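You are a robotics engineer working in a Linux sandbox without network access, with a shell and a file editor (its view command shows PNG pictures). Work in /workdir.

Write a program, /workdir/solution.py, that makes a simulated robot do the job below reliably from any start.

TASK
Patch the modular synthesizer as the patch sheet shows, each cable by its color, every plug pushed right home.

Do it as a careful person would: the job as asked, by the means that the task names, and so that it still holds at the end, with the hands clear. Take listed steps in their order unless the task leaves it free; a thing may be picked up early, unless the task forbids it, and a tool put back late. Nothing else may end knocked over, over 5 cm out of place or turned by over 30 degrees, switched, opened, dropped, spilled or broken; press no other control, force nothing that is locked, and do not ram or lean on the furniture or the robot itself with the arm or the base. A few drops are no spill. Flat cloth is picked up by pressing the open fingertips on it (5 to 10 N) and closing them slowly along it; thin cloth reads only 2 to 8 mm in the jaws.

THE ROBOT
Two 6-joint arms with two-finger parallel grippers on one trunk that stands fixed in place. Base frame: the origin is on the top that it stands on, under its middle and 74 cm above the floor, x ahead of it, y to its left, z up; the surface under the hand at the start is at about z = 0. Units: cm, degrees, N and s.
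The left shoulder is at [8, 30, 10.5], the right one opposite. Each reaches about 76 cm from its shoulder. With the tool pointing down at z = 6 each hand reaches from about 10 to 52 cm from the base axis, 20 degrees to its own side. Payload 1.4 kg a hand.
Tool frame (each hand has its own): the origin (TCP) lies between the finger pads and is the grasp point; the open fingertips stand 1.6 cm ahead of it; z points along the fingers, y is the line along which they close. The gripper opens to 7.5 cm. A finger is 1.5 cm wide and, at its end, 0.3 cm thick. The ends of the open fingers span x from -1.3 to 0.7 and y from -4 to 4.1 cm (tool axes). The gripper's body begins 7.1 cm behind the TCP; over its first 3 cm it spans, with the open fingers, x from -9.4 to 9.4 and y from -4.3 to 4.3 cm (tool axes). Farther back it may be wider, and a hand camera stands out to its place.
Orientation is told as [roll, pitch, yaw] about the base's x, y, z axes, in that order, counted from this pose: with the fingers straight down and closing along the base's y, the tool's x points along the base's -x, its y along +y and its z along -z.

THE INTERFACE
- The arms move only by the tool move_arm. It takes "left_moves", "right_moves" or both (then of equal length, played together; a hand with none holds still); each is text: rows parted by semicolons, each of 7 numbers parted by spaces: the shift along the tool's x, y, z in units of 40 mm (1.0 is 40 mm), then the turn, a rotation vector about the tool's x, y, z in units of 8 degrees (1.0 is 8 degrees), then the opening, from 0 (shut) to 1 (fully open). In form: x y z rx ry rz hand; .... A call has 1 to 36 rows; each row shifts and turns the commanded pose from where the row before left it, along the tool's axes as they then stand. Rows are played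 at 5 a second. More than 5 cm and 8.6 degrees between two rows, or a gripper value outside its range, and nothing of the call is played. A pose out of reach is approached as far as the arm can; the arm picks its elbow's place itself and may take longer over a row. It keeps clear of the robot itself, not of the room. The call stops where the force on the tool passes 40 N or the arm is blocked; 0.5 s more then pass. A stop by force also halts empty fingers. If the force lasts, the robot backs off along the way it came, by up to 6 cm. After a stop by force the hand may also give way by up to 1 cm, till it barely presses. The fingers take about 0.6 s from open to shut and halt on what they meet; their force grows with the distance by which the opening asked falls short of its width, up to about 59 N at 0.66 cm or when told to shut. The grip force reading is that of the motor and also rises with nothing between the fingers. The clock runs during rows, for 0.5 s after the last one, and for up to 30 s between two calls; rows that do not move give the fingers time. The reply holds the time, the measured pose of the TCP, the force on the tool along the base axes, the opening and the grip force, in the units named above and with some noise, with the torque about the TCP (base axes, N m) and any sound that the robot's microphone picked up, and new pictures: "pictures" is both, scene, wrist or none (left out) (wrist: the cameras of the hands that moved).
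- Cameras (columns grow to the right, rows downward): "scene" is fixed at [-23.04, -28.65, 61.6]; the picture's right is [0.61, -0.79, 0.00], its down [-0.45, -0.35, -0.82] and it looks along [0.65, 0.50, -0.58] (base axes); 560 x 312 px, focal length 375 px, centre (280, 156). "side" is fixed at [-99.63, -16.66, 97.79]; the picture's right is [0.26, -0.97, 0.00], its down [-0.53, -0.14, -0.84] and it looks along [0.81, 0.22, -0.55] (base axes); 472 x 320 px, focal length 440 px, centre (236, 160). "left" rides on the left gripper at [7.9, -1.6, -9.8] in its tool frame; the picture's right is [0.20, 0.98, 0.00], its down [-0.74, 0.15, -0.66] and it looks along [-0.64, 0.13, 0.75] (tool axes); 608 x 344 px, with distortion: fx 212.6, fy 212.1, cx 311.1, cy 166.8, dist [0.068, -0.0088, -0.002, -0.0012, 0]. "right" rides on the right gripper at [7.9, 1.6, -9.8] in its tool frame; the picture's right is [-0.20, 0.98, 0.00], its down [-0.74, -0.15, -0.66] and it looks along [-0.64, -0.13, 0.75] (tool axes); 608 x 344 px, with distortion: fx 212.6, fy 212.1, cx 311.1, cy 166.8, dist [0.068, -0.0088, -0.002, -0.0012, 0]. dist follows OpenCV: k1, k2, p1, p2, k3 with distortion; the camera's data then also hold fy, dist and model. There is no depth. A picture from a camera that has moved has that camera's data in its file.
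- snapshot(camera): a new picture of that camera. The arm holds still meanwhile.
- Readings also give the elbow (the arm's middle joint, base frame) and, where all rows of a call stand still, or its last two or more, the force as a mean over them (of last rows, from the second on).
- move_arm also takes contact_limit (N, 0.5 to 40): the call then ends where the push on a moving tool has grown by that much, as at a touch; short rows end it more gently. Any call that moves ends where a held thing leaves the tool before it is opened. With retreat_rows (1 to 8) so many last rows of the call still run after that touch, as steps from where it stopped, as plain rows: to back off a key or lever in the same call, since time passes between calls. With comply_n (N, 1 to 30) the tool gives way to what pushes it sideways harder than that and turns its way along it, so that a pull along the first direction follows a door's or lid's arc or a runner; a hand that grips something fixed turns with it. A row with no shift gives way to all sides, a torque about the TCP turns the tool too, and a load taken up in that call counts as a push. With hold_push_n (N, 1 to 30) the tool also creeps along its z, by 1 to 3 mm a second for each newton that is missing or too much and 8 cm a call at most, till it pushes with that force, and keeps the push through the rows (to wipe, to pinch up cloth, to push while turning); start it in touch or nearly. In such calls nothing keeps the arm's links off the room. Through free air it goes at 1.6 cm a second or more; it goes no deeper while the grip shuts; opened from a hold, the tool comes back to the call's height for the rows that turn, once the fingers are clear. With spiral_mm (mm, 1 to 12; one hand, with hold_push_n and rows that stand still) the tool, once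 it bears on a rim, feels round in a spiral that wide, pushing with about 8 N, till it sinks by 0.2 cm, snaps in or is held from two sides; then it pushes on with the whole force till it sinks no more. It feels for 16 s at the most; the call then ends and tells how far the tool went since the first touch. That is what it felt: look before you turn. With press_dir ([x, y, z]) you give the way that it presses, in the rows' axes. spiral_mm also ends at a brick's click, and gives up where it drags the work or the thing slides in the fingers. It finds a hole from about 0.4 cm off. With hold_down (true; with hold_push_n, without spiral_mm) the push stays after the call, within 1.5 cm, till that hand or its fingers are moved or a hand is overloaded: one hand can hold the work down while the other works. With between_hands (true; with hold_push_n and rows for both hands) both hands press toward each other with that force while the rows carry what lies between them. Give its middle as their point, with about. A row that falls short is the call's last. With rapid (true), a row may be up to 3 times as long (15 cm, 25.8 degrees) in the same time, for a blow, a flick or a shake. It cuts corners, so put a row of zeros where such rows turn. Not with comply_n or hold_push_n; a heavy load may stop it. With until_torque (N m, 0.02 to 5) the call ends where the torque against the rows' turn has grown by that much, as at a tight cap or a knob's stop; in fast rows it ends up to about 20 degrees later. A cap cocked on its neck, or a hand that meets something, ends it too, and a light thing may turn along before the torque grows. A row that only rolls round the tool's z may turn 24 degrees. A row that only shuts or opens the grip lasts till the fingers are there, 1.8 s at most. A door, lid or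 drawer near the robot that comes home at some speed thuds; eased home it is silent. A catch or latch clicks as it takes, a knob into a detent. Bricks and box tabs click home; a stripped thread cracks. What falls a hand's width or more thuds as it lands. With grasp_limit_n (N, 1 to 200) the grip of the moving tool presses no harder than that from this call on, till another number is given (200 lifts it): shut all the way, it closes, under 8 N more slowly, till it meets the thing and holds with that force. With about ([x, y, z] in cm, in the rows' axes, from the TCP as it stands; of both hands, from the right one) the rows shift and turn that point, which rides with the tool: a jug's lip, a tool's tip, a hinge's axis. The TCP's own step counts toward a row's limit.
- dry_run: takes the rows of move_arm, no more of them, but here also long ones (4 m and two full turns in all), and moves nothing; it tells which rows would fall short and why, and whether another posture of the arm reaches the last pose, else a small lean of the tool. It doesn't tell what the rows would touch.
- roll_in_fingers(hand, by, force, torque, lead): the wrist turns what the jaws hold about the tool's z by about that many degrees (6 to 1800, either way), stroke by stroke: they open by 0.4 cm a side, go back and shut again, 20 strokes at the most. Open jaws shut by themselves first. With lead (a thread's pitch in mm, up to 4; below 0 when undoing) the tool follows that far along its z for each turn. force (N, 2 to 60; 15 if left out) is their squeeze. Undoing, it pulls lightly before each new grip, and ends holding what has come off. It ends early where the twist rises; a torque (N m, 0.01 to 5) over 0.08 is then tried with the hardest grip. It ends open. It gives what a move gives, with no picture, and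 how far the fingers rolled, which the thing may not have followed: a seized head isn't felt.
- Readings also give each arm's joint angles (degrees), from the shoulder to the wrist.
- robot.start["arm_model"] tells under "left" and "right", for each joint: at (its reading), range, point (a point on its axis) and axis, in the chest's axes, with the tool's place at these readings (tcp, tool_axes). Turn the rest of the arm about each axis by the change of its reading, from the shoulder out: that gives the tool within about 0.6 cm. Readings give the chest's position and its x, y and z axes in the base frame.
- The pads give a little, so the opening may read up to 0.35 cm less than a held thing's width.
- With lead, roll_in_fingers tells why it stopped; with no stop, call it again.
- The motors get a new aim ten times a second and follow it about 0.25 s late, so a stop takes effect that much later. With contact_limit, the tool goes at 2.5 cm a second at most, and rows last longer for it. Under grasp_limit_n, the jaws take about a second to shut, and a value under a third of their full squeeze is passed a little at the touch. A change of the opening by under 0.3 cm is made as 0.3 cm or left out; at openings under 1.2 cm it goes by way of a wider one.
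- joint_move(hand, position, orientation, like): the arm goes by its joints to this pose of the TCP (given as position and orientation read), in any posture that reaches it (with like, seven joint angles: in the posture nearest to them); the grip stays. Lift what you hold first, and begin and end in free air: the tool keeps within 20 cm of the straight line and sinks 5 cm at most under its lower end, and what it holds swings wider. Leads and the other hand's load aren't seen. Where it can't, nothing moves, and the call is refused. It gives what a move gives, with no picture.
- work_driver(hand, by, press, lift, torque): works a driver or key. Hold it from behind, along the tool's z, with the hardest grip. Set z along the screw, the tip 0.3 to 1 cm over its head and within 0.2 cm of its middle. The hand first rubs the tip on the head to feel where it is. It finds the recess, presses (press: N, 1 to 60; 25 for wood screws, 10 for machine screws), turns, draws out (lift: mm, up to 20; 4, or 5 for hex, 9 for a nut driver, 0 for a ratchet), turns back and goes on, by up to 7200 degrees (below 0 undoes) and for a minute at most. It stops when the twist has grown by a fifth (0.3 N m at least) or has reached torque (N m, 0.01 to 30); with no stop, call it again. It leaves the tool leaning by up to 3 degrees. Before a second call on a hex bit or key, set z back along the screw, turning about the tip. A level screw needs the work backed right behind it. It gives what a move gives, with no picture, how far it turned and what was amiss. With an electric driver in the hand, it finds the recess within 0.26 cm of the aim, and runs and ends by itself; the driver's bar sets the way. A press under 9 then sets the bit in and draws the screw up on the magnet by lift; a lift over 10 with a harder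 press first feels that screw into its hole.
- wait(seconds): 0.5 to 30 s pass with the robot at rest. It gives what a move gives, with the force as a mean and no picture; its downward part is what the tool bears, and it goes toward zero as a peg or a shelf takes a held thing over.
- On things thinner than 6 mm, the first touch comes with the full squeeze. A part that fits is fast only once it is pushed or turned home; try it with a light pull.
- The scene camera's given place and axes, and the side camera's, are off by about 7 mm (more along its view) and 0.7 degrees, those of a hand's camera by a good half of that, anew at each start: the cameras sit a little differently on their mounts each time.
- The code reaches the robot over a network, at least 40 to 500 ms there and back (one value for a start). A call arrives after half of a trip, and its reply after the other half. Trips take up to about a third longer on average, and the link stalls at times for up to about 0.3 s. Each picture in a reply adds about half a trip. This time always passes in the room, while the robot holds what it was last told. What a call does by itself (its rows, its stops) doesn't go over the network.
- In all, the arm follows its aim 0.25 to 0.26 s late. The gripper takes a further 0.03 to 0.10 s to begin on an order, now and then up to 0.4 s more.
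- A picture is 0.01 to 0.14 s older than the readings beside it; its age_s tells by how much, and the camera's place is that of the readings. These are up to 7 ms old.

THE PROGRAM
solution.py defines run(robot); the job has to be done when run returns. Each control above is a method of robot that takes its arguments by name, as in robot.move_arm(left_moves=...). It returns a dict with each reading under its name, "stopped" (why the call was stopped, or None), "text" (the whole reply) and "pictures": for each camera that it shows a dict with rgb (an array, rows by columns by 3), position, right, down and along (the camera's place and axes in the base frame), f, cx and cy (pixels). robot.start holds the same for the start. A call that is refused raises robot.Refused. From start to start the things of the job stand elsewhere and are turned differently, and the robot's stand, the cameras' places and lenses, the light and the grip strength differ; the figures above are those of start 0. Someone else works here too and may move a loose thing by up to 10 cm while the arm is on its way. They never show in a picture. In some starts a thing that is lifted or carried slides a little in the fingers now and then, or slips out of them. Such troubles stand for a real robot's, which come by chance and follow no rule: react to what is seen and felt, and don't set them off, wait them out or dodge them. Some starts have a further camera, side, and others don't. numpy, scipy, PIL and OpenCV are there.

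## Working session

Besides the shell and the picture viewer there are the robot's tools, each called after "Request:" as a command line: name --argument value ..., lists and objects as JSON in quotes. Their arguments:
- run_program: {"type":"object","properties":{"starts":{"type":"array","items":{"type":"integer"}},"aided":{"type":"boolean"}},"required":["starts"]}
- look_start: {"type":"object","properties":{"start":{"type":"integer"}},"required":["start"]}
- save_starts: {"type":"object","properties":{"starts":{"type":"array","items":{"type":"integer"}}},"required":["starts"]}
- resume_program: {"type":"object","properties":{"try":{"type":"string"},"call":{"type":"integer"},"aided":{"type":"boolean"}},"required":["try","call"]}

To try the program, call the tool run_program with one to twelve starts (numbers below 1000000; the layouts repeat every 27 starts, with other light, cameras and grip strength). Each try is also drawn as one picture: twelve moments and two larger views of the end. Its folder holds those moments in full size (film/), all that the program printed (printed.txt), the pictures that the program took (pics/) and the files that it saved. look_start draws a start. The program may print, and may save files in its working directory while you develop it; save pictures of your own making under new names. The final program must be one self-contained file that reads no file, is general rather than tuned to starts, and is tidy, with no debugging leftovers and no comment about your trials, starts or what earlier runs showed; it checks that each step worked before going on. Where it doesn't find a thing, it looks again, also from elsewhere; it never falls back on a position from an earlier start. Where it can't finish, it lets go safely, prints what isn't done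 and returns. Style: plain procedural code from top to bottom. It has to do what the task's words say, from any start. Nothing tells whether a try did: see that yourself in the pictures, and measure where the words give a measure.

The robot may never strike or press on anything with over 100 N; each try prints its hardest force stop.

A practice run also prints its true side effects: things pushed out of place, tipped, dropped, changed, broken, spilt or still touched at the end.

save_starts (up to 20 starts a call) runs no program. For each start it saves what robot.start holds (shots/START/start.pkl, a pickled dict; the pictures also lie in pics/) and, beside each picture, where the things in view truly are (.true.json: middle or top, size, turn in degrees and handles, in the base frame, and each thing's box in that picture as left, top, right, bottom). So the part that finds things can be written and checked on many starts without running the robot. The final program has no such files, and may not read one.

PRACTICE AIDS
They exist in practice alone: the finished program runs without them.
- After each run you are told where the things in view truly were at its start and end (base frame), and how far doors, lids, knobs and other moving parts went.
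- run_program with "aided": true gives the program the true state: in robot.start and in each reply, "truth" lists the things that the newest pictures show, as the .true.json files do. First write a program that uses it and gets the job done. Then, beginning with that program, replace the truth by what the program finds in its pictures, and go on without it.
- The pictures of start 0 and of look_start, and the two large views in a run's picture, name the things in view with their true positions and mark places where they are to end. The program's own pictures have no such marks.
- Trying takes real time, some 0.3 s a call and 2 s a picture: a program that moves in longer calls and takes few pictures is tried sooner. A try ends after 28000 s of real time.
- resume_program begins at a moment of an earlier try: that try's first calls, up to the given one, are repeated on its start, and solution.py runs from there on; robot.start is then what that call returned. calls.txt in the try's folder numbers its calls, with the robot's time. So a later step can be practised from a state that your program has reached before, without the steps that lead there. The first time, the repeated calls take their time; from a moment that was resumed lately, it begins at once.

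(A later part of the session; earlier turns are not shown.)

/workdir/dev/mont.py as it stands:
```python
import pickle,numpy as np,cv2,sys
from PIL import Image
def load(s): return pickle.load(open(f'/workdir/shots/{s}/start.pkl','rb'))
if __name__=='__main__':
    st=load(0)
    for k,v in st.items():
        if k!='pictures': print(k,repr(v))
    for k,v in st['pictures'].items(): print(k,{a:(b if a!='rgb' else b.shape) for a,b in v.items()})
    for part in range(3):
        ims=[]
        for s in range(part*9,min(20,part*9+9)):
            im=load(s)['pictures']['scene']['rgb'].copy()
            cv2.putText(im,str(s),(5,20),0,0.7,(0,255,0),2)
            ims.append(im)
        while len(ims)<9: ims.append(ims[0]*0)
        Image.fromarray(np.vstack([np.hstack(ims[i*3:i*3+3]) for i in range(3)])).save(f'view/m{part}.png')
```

View /workdir/start0/pics/000_scene.png

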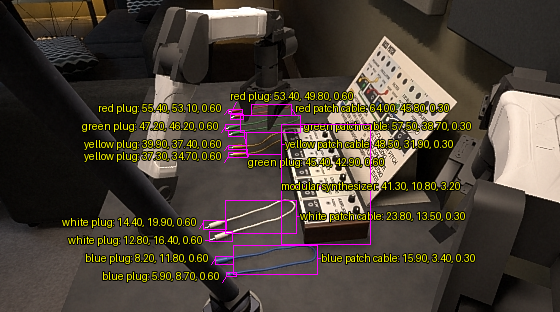

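```bash
cd /workdir/dev && cat lay.py && python3 lay.py; ls ../view; ls ../runs
```

```text
import pickle,numpy as np,cv2,sys,json,glob
from PIL import Image
from mont import load
COL={'yellow':(255,220,0),'red':(255,40,40),'green':(0,200,0),'blue':(60,100,255),'white':(255,255,255)}
def truth(s): 
    T={}
    best=[]
    for f in glob.glob(f'/workdir/shots/{s}/pics/*true.json'):
        t=json.load(open(f))['things']
        if len(t)>len(best): best=t
    return best
if __name__=='__main__':
  ims=[]
  for s in range(28):
    st=load(s); T=truth(s)
    im=np.zeros((330,480,3),np.uint8)+40
    P=lambda p:(int(240-p[1]*3),int(270-p[0]*3))
    for r in (20,52): 
        for y in (30,-30): cv2.circle(im,P((6,y)),r*3,(70,70,70),1)
    for y in (30,-30,0): cv2.circle(im,P((6 if y else 0,y)),12,(150,150,150),1)
    for t in T:
        c=np.array(t['centre'][:2])
        if 'synth' in t['name']:
            a=np.radians(t['yaw']); u=np.array([np.cos(a),np.sin(a)]); v=np.array([-u[1],u[0]])
            pts=[P(c+u*i*20.3+v*j*6.8) for i,j in((1,1),(1,-1),(-1,-1),(-1,1))]
            cv2.polylines(im,[np.array(pts)],True,(200,200,200),1); cv2.line(im,P(c),P(c+v*15),(200,200,200))
            print(s,t['centre'],t['size'],t['yaw'],len(T),list(st['pictures']),st['left_position'],st['right_position'],st['chest position'])
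        elif 'plug' in t['name']:
            a=np.radians(t['yaw']+90); u=np.array([np.cos(a),np.sin(a)])
            cv2.line(im,P(c-u*2.5),P(c+u*2.5),COL[t['name'].split()[0]],3)
        elif 'cable' in t['name']:
            cv2.polylines(im,[np.array([P(p) for p in t['corners']])],True,COL[t['name'].split()[0]],1)
        else: print(t)
    for h in('left','right'): cv2.circle(im,P(st[h+'_position']),5,(255,0,255),2)
    cv2.circle(im,P(st['pictures']['scene']['position']),5,(0,255,255),2)
    cv2.putText(im,str(s),(5,20),0,0.7,(0,255,0),2); im[0]=255; im[:,0]=255
    ims.append(im)
  Image.fromarray(np.vstack([np.hstack(ims[i*4:i*4+4]) for i in range(4)])).save(f'/workdir/view/lay0.png')
  Image.fromarray(np.vstack([np.hstack(ims[i*4:i*4+4]) for i in range(4,7)])).save(f'/workdir/view/lay1.png')
  a=load(3)['pictures']['scene']['rgb'][30:230,280:530]
  b=load(12)['pictures']['scene']['rgb'][0:200,210:460]
  Image.fromarray(cv2.resize(np.hstack([a,b]),None,fx=3.5,fy=3.5,interpolation=cv2.INTER_CUBIC)).save('/workdir/view/z.png')
0 [41.3, 10.8, 3.2] [40.6, 13.6, 6.4] -135.0 16 ['scene', 'right', 'left', 'side'] [40.08, 29.23, 12.26] [30.35, -24.1, 18.17] [0.0, -0.0, 10.5]
1 [46.5, -9.4, 3.2] [40.6, 13.6, 6.4] -39.0 16 ['scene', 'right', 'left', 'side'] [30.05, 24.16, 11.82] [40.02, -29.3, 12.23] [-0.0, -0.02, 10.5]
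2 [38.2, -20.7, 3.2] [40.6, 13.6, 6.4] -86.0 16 ['scene', 'right', 'left', 'side'] [39.89, 29.23, 11.64] [39.95, -29.24, 12.28] [-0.02, -0.01, 10.51]
3 [46.2, -18.6, 3.2] [40.6, 13.6, 6.4] -41.0 16 ['scene', 'right', 'left', 'side'] [30.23, 24.09, 18.08] [39.94, -29.24, 12.25] [0.01, 0.02, 10.49]
{'name': 'patch sheet', 'centre': [55.0, -3.1, 13.3], 'size': [42.0, 15.8, 26.5], 'yaw': -133.0, 'tilt': 0, 'foot_top_z': [0.0, 26.5], 'box': [228, 20, 387, 175]}
5 [49.9, 1.1, 3.2] [40.6, 13.6, 6.4] -91.0 16 ['scene', 'right', 'left', 'side'] [39.87, 29.33, 10.56] [39.99, -29.24, 12.36] [-0.02, -0.02, 10.5]
{'name': 'patch sheet', 'centre': [59.4, -1.9, 13.3], 'size': [42.0, 15.8, 26.5], 'yaw': -46.0, 'tilt': 0, 'foot_top_z': [0.0, 26.5], 'box': [101, 56, 241, 184]}
7 [49.2, -1.4, 3.2] [40.6, 13.6, 6.4] -91.0 16 ['scene', 'right', 'left', 'side'] [39.89, 29.16, 11.57] [40.06, -29.19, 12.23] [0.0, -0.0, 10.51]
8 [46.6, -11.0, 3.2] [40.6, 13.6, 6.4] -99.0 16 ['scene', 'right', 'left', 'side'] [39.85, 29.26, 11.5] [40.03, -29.24, 12.2] [-0.01, -0.0, 10.5]
9 [48.1, -14.5, 3.2] [40.6, 13.6, 6.4] -45.0 16 ['scene', 'right', 'left', 'side'] [30.37, 24.12, 17.97] [39.99, -29.27, 12.28] [0.01, -0.01, 10.49]
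10 [45.4, -29.0, 3.2] [40.6, 13.6, 6.4] -91.0 16 ['scene', 'right', 'left', 'side'] [39.83, 29.24, 11.59] [40.0, -29.22, 12.34] [-0.01, 0.0, 10.5]
11 [38.5, 9.6, 3.2] [40.6, 13.6, 6.4] -136.0 16 ['scene', 'right', 'left', 'side'] [40.01, 29.25, 12.38] [30.3, -24.18, 18.19] [-0.01, -0.02, 10.49]
12 [45.9, -11.8, 3.2] [40.6, 13.6, 6.4] -48.0 16 ['scene', 'right', 'left', 'side'] [30.18, 24.16, 13.97] [39.93, -29.28, 12.28] [-0.0, 0.0, 10.49]
13 [46.8, -18.9, 3.2] [40.6, 13.6, 6.4] -47.0 16 ['scene', 'right', 'left', 'side'] [30.25, 24.15, 18.03] [19.69, -51.9, 12.14] [-0.01, -0.0, 10.5]
14 [48.9, -16.7, 3.2] [40.6, 13.6, 6.4] -43.0 16 ['scene', 'right', 'left', 'side'] [30.34, 24.07, 18.08] [40.06, -29.4, 12.3] [-0.0, -0.01, 10.49]
{'name': 'patch sheet', 'centre': [61.7, -4.5, 13.3], 'size': [42.0, 15.8, 26.5], 'yaw': -47.0, 'tilt': 0, 'foot_top_z': [0.0, 26.5], 'box': [149, 35, 269, 178]}
15 [47.1, -14.6, 3.2] [40.6, 13.6, 6.4] -48.0 16 ['scene', 'right', 'left', 'side'] [30.34, 24.06, 18.07] [39.96, -29.26, 12.26] [0.01, 0.01, 10.52]
{'name': 'patch sheet', 'centre': [53.6, 1.4, 13.3], 'size': [42.0, 15.8, 26.5], 'yaw': -46.0, 'tilt': 0, 'foot_top_z': [0.0, 26.5], 'box': [319, 56, 424, 237]}
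17 [46.2, -9.7, 3.2] [40.6, 13.6, 6.4] -52.0 16 ['scene', 'right', 'left', 'side'] [30.07, 24.15, 12.31] [40.06, -29.31, 12.22] [0.0, -0.01, 10.49]
18 [49.0, -5.3, 3.2] [40.6, 13.6, 6.4] -89.0 16 ['scene', 'right', 'left', 'side'] [39.85, 29.27, 11.64] [39.86, -29.28, 12.32] [0.01, 0.0, 10.48]
19 [46.8, -10.6, 3.2] [40.6, 13.6, 6.4] -49.0 12 ['scene', 'right', 'left', 'side'] [30.0, 24.14, 12.54] [39.84, -29.26, 12.24] [0.0, -0.01, 10.48]
{'name': 'patch sheet', 'centre': [59.8, 1.6, 13.3], 'size': [42.0, 15.8, 26.5], 'yaw': -45.0, 'tilt': 0, 'foot_top_z': [0.0, 26.5], 'box': [165, 92, 243, 178]}
20 [48.2, -28.3, 3.2] [40.6, 13.6, 6.4] -87.0 16 ['scene', 'right', 'left', 'side'] [39.97, 29.24, 11.49] [39.84, -29.22, 12.23] [-0.02, -0.01, 10.51]
21 [48.9, 5.0, 3.2] [40.6, 13.6, 6.4] -88.0 16 ['scene', 'right', 'left', 'side'] [40.02, 29.24, 11.48] [40.11, -29.29, 12.24] [-0.0, -0.02, 10.51]
22 [40.4, -9.1, 3.2] [40.6, 13.6, 6.4] -45.0 16 ['scene', 'right', 'left', 'side'] [30.29, 24.19, 18.0] [39.86, -29.31, 12.27] [-0.01, -0.0, 10.49]
{'name': 'patch sheet', 'centre': [53.1, -4.5, 13.3], 'size': [42.0, 15.8, 26.5], 'yaw': -135.0, 'tilt': 0, 'foot_top_z': [0.0, 26.5], 'box': [303, 56, 472, 239]}
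{'name': 'patch sheet', 'centre': [50.9, -4.5, 13.3], 'size': [42.0, 15.8, 26.5], 'yaw': -136.0, 'tilt': 0, 'foot_top_z': [0.0, 26.5], 'box': [151, 78, 240, 183]}
25 [45.7, -29.8, 3.2] [40.6, 13.6, 6.4] -88.0 15 ['scene', 'right', 'left', 'side'] [40.02, 29.17, 11.48] [39.93, -29.19, 12.22] [-0.01, 0.0, 10.51]
{'name': 'patch sheet', 'centre': [63.9, -33.3, 13.3], 'size': [42.0, 15.8, 26.5], 'yaw': -93.0, 'tilt': 0, 'foot_top_z': [0.0, 26.5], 'box': [338, 85, 472, 320]}
26 [46.2, -12.0, 3.2] [40.6, 13.6, 6.4] -44.0 16 ['scene', 'right', 'left', 'side'] [30.04, 24.09, 13.72] [40.05, -29.34, 12.32] [0.01, 0.02, 10.5]
27 [41.3, 10.8, 3.2] [40.6, 13.6, 6.4] -135.0 16 ['scene', 'right', 'left', 'side'] [40.07, 29.22, 12.28] [30.34, -24.09, 18.17] [-0.0, -0.02, 10.5]
{'name': 'patch sheet', 'centre': [60.9, 5.6, 13.3], 'size': [42.0, 15.8, 26.5], 'yaw': -135.0, 'tilt': 0, 'foot_top_z': [0.0, 26.5], 'box': [133, 102, 211, 194]}
lay0.png
lay1.png
m.png
m0.png
m1.png
m2.png
z.png
003_start5
004_start5
005_start5
006_start5
007_start18
007_start7
008_start18
008_start7
009_start5
010_start5
011_start5
012_start5
013_start5
014_start5
015_start5
016_start5
017_start5
018_start5
019_start5
020_start5
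021_start0
021_start1
021_start5
021_start7
022_start0
022_start1
022_start5
```

View /workdir/view/lay0.png

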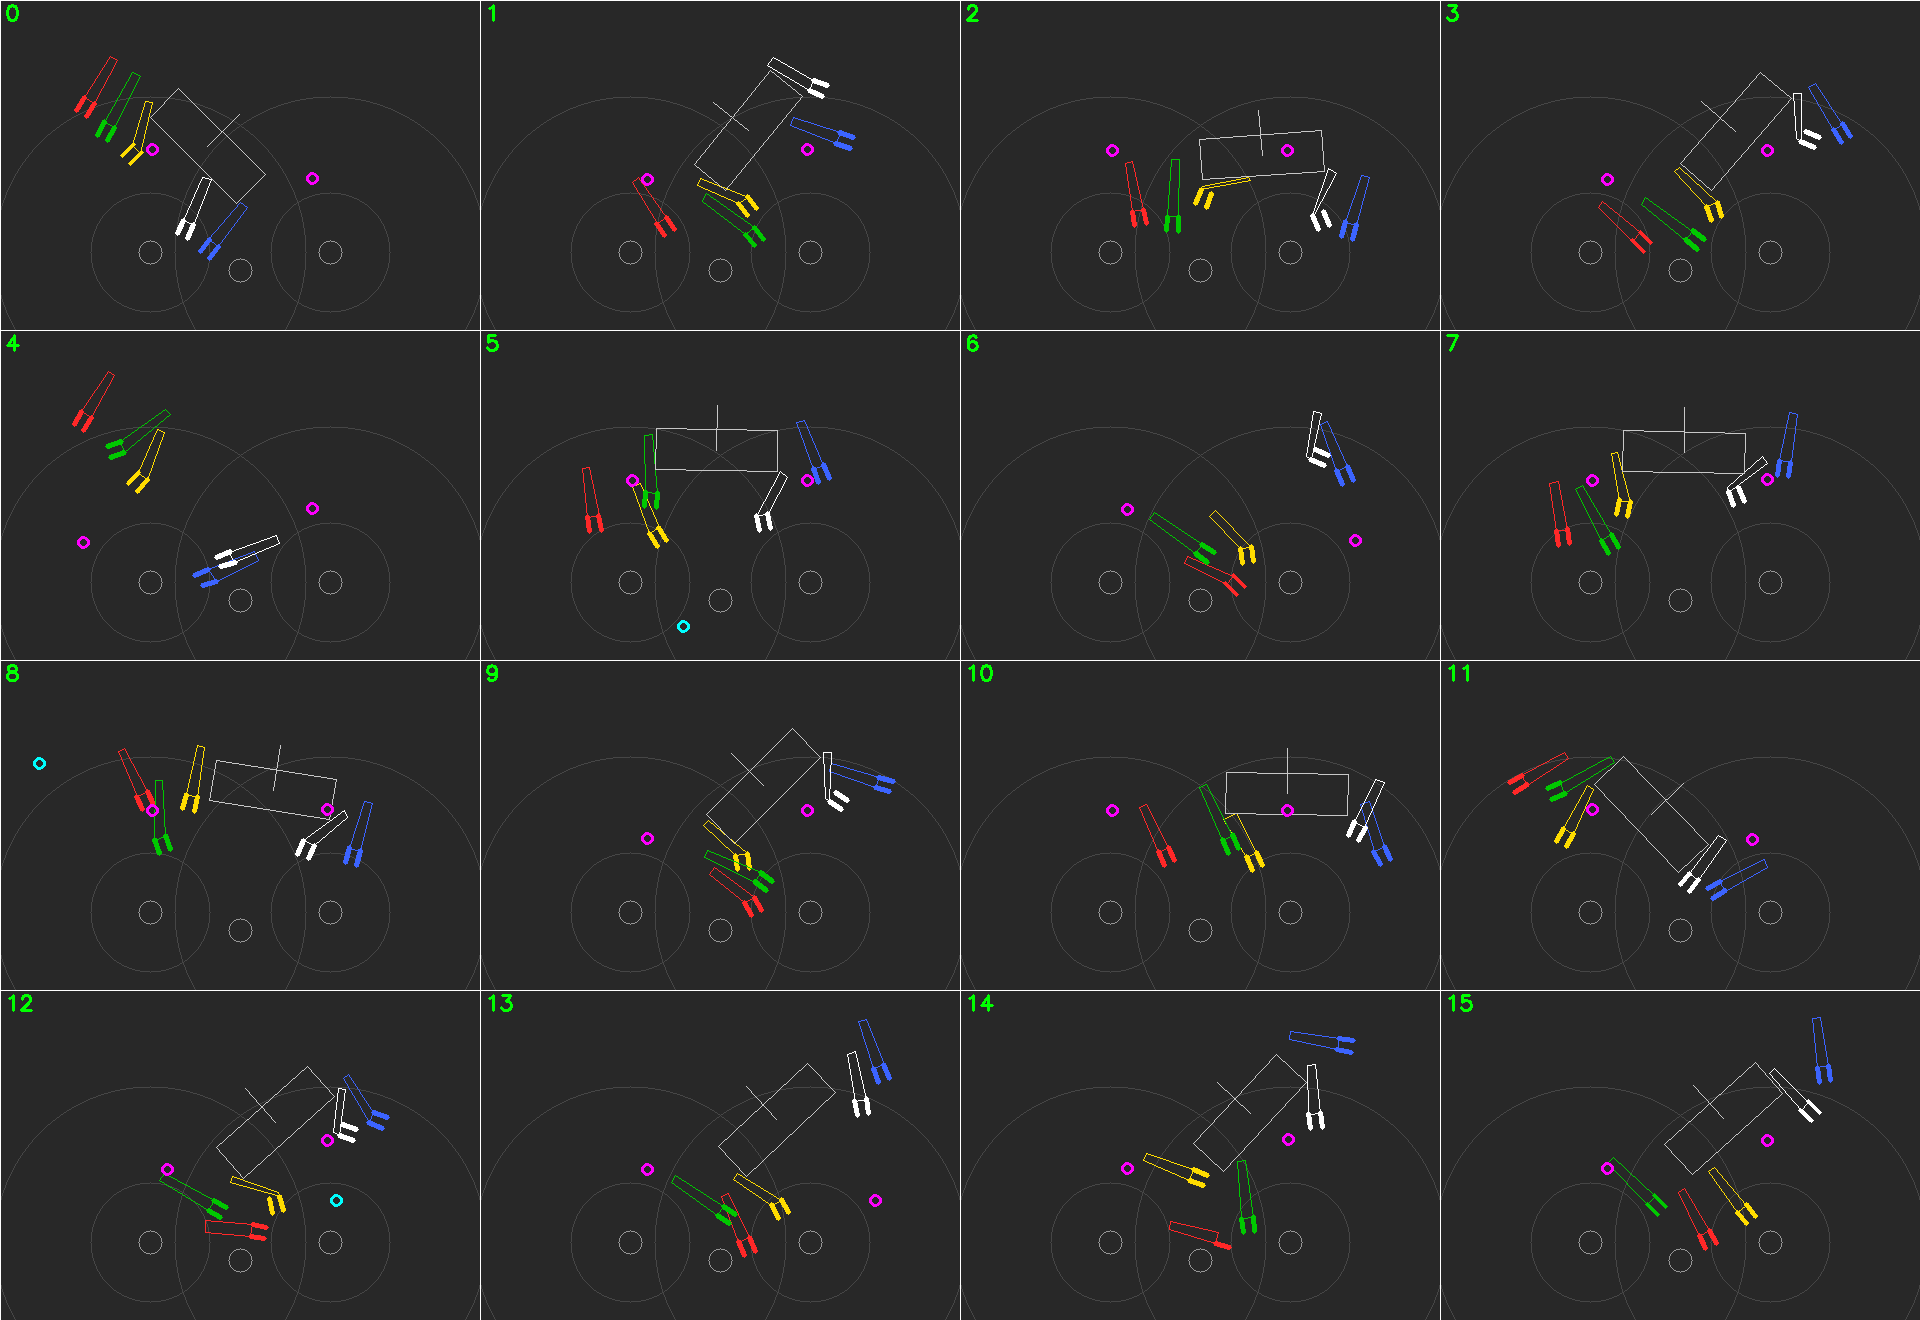

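```bash
cd /workdir/dev && time python3 t18.py; cat e10.py e9.py; ls ../runs/015_start5 ../runs/015_start5/film
```

```text
 0 -135 | y -99  0 o3/- i1/- | r -99  1 o2/- i0/- | g -99  0 o2/- i0/3 | b l 2  0 o2/7 i0/1 | w l 2  0 o2/5 i0/1
 1  -39 | y -99  0 o4/2 i3/0 | r l 5  0 o5/2 i-/1 | g r 2  0 o6/2 i-/2 | b r 2  0 o7/2 i-/3 | w -99  0 o-/3 i-/5
 2  -86 | y -99  0 o3/2 i4/1 | r l 5  0 o5/2 i-/0 | g r 3  0 o4/3 i-/0 | b r 3  0 o7/3 i-/0 | w r 3  0 o-/3 i-/0
 3  -41 | y -99  0 o5/3 i6/0 | r l 8  0 o7/2 i-/1 | g r 5  0 o8/2 i-/1 | b -99  0 o-/2 i-/3 | w r 5  0 o-/3 i-/4
 4 -141 | y -99  0 o3/- i1/- | r -99  2 o2/- i0/5 | g l 5  0 o3/- i0/3 | b l 4  0 o2/7 i0/2 | w -99  0 o2/5 i0/2
 5  -91 | y l 2  0 o2/- i2/- | r l 4  0 o3/7 i3/- | g -99  0 o2/9 i-/3 | b -99  0 o4/5 i-/2 | w r 5  0 o5/4 i-/1
 6  -45 | y r 2  0 o5/2 i5/0 | r r 2  0 o7/2 i-/1 | g l 8  0 o8/2 i-/2 | b -99  0 o-/2 i-/3 | w -99  0 o-/2 i-/4
 7  -91 | y -99  0 o2/10 i2/- | r l 3  0 o3/6 i3/4 | g l 2  0 o2/7 i-/2 | b -99  0 o4/5 i-/1 | w -99  0 o6/3 i-/1
 8  -99 | y -99  0 o3/6 i3/3 | r -99  0 o4/4 i-/2 | g l 5  0 o4/5 i-/1 | b r 3  0 o5/2 i-/0 | w -99  0 o8/2 i-/0
 9  -45 | y -99  0 o4/2 i4/0 | r r 2  0 o6/2 i-/1 | g r 3  0 o6/2 i-/2 | b r 2  0 o10/2 i-/3 | w r 4  0 o-/3 i-/4
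10  -91 | y r 3  0 o6/2 i-/0 | r l10  0 o10/2 i-/0 | g l 8  0 o8/2 i-/0 | b r 2  0 o-/2 i-/0 | w -99  0 o-/2 i-/0
11 -136 | y l 4  0 o2/- i1/- | r l 3  1 o2/- i0/5 | g -99  0 o2/- i0/2 | b r 7  0 o2/7 i0/1 | w r 6  0 o2/5 i0/1
12  -48 | y r 2  0 o4/2 i3/0 | r -99  0 o5/2 i-/0 | g l 5  0 o5/2 i-/1 | b r 2  0 o7/2 i-/3 | w -99  0 o-/2 i-/3
13  -47 | y r 3  0 o5/2 i-/0 | r r 2  0 o7/2 i-/1 | g l 8  0 o8/2 i-/1 | b -99 99 o-/2 i-/3 | w -99  1 o-/2 i-/4
14  -43 | y l 5  0 o5/2 i6/0 | r -99  1 o7/2 i-/1 | g r 2  0 o8/2 i-/2 | b -99 99 o-/2 i-/4 | w -99  0 o-/3 i-/-
15  -48 | y r 2  0 o4/2 i4/0 | r r 2  0 o6/2 i-/0 | g l 6  0 o5/2 i-/2 | b -99  2 o9/2 i-/3 | w -99  0 o-/2 i-/4
16  -45 | y r 2  0 o4/2 i5/0 | r r 2  0 o7/2 i-/1 | g l11  0 o7/2 i-/1 | b -99 99 o13/2 i-/3 | w -99  0 o-/2 i-/3
17  -52 | y r 2  0 o3/2 i3/1 | r l 5  0 o5/2 i-/1 | g r 3  0 o3/2 i-/2 | b -99  0 o7/2 i-/2 | w -99  1 o-/2 i-/3
18  -89 | y l 2  0 o2/6 i3/- | r l 7  0 o4/5 i4/3 | g l 5  0 o3/6 i-/2 | b -99  0 o5/4 i-/1 | w r 3  0 o6/2 i-/1
19  -49 | y -99  0 o3/2 i3/0 | r -99 99 o5/2 i-/1 | g -99 99 o4/2 i-/2 | b -99  2 o7/2 i-/3 | w -99  0 o-/2 i-/3
20  -87 | y r 3  0 o6/2 i-/0 | r -99  0 o-/2 i-/0 | g r 3  0 o7/2 i-/0 | b r 4  0 o-/2 i-/1 | w -99  0 o-/2 i-/1
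21  -88 | y l 2  0 o2/- i1/- | r -99  0 o2/8 i2/- | g l 5  0 o2/- i4/3 | b r 6  0 o3/6 i-/2 | w -99  0 o5/4 i-/2
22  -45 | y -99  0 o4/2 i1/0 | r l 4  0 o4/2 i4/0 | g l 7  0 o5/2 i-/0 | b -99  0 o6/2 i-/1 | w -99  0 o9/2 i-/2
23 -135 | y l 7  0 o3/- i1/- | r -99 99 o2/- i0/- | g -99  0 o2/- i0/3 | b l 3  0 o2/7 i0/1 | w -99  0 o2/5 i0/1
24 -132 | y -99  0 o2/- i1/- | r -99  2 o2/- i0/- | g l 5  1 o3/- i0/3 | b l 6  0 o2/8 i0/1 | w r 8  1 o2/6 i0/1
25  -88 | y r 4  0 o6/2 i-/0 | r -99 99 o-/2 i-/0 | g r 4  0 o7/2 i-/0 | b r 2  0 o-/2 i-/0 | w -99  0 o-/2 i-/1
26  -44 | y -99  0 o4/2 i3/0 | r l 6  0 o5/2 i-/1 | g l 5  0 o5/2 i-/2 | b -99  3 o7/2 i-/3 | w -99  0 o-/2 i-/4
75 39.81700587272644
K=np.array([80,80,80,10,10,10.])
PLANE=level_plane(49.9,1.1,-91)
def held(r): return max(things(r,'white plug'),key=lambda t:t['centre'][2])
def brief(r): t=held(r); return t['centre'],t['yaw'],t['tilt'], [l for l in r['text'].split('\n') if not l.startswith(('left','right','chest','clock'))]
def goq(h,q,n=1,**k):
    q0=ik(h,*S.cmd[h]); return play(h,[fk(h,q0+(q-q0)*i/n)[:2] for i in range(1,n+1)],**k)
DD=np.array([.15,.3,-.3,.5,.4,.5])*1.5
def dither(h,q,**k): return play(h,[fk(h,q+DD*a)[:2] for a in (0,-4,-4,3.4,3.4,-2.8,-2.8,2.3,2.3,-1.9,-1.9,1.5,1.5,-1.2,-1.2,0)],**k)
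def true_pose(h,r):
    v=view_of(h,r['pictures'][h]); f=register(v,PLANE,(2,6)); p,R=pose(h,r)
    if not f: print('no reg'); return None
    dR=f['R']@v['R'].T; return f['p']+dR@(p-v['p']),dR@R
def servo(h,p,R,n=2):
    for i in range(n):
        r=dither(h,ik(h,*S.cmd[h]),pictures='wrist',tag='servo'); pt,Rt=true_pose(h,r); pr,Rr=pose(h)
        print('servo',pt-p,turn_of(Rt@R.T),brief(r))
        go(h,pr+p-pt,R@Rt.T@Rr)
def run(robot):
    init(robot)
    np.set_printoptions(suppress=True,precision=2,linewidth=200)
    L,h='left','right'
    log=pickle.load(open('/workdir/runs/015_start5/log.pkl','rb'))
    S.cmd[h]=[c for t,c,r in log if t=='shut'][0][h]; S.open[h]=0
    p0,R0_=pose(h); tip=p0+[0,0,-3.2]
    def push(F,w,n=3):
        Rw=Rot.from_rotvec(w,degrees=True).as_matrix()
        q1=ik(h,tip+Rw@(p0-tip)-[0,0,p0[2]-pose(h)[0][2]],Rw@R0_)
        r=goq(h,q1+np.degrees(jac(h,q1).T@[0,0,-F,0,0,0]/K),n=n,tag=f'F{F}',pictures='wrist')
        print('F',F,w,brief(r),pose(h)[0]-p0,turn_of(pose(h)[1]@R0_.T),r['right_contact_force'],r['stopped'])
        return r
    for F,w in ((0,[5,-6,0]),(2,[3,-4,0]),(4,[3,-4,0]),(6,[3,-4,0]),(8,[3,-4,0]),(10,[3,-4,0]),(12,[3,-4,0]),(14,[3,-4,0]),(16,[3,-4,0]),(18,[3,-4,0]),(20,[3,-4,0]),(22,[3,-4,0])):
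        r=push(F,w)
        if r['stopped'] or 'snap' in r['text']: break
    for F in (0,-3,-6,-9,-12,-15,-18): push(F,[3,-4,0])
    dump()
K=np.array([80,80,80,10,10,10.])
PLANE=level_plane(49.9,1.1,-91)
def held(r): return max(things(r,'white plug'),key=lambda t:t['centre'][2])
def brief(r): t=held(r); return t['centre'],t['yaw'],t['tilt'], [l for l in r['text'].split('\n') if not l.startswith(('left','right','chest','clock'))]
def goq(h,q,n=1,**k):
    q0=ik(h,*S.cmd[h]); return play(h,[fk(h,q0+(q-q0)*i/n)[:2] for i in range(1,n+1)],**k)
DD=np.array([.15,.3,-.3,.5,.4,.5])*1.5
def dither(h,q,**k): return play(h,[fk(h,q+DD*a)[:2] for a in (0,-4,-4,3.4,3.4,-2.8,-2.8,2.3,2.3,-1.9,-1.9,1.5,1.5,-1.2,-1.2,0)],**k)
def true_pose(h,r):
    v=view_of(h,r['pictures'][h]); f=register(v,PLANE,(2,6)); p,R=pose(h,r)
    if not f: print('no reg'); return None
    dR=f['R']@v['R'].T; return f['p']+dR@(p-v['p']),dR@R
def servo(h,p,R,n=2):
    for i in range(n):
        r=dither(h,ik(h,*S.cmd[h]),pictures='wrist',tag='servo'); pt,Rt=true_pose(h,r); pr,Rr=pose(h)
        print('servo',pt-p,turn_of(Rt@R.T),brief(r))
        go(h,pr+p-pt,R@Rt.T@Rr)
def run(robot):
    init(robot)
    np.set_printoptions(suppress=True,precision=2,linewidth=200)
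    L,h='left','right'
    log=pickle.load(open('/workdir/runs/009_start5/log.pkl','rb'))
    S.cmd[h]=[c for t,c,r in log if t=='F15'][0][h]; S.open[h]=0
    q=ik(h,*pose(h)); goq(h,q+(ik(h,*S.cmd[h])-q)*0.65,1); goq(h,q,5)
    r=play(h,[S.cmd[h]]*3,op=0.4,pictures='wrist',tag='open'); print(brief(r))
    go(L,[38,25,20],tool(-20,20),j=True)
    p,R=S.cmd[h]
    go(h,p-R[:,2]*4+[0,0,1],R)
    P=np.array(held(r)['centre'])+[0,0,1.4]; R=tool(25,20)
    go(h,P-R[:,2]*4,R,j=True)
    servo(h,P-R[:,2]*4,R)
    go(h,S.cmd[h][0]+R[:,2]*4,S.cmd[h][1],step=1)
    servo(h,P,R)
    r=dither(h,ik(h,*S.cmd[h]),pictures='wrist',tag='servo')
    r=play(h,[S.cmd[h]]*4,op=0,pictures='wrist',tag='shut'); print(brief(r))
    p0,R0_=pose(h); tip=p0+[0,0,-3.2]
    def push(F,w,n=3):
        Rw=Rot.from_rotvec(w,degrees=True).as_matrix()
        q1=ik(h,tip+Rw@(p0-tip)-[0,0,p0[2]-pose(h)[0][2]],Rw@R0_)
        r=goq(h,q1+np.degrees(jac(h,q1).T@[0,0,-F,0,0,0]/K),n=n,tag=f'F{F}',pictures='wrist')
        print('F',F,w,brief(r),pose(h)[0]-p0,turn_of(pose(h)[1]@R0_.T),r['right_contact_force'],r['stopped'])
        return r
    for F in (4,8,12,16,20,24):
        if push(F,[0,0,0])['stopped']: return dump()
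    for w in ([4,0,0],[0,4,0],[-4,0,0],[0,-4,0],[0,0,0]):
        if push(20,w)['stopped']: return dump()
    push(27,[0,0,0])
    push(0,[0,0,0],6)
    r=play(h,[S.cmd[h]]*3,op=0.35,pictures='wrist',tag='open'); print(brief(r))
    dump()
../runs/015_start5:
calls.txt
film
film.png
log.pkl
pics
printed.txt
solution.py

../runs/015_start5/film:
00_86s.png
01_93s.png
02_99s.png
03_99s.png
04_105s.png
05_112s.png
06_121s.png
07_129s.png
08_137s.png
09_137s.png
10_145s.png
11_152s.png
real	0m40.457s
user	0m40.256s
sys	0m0.124s
```

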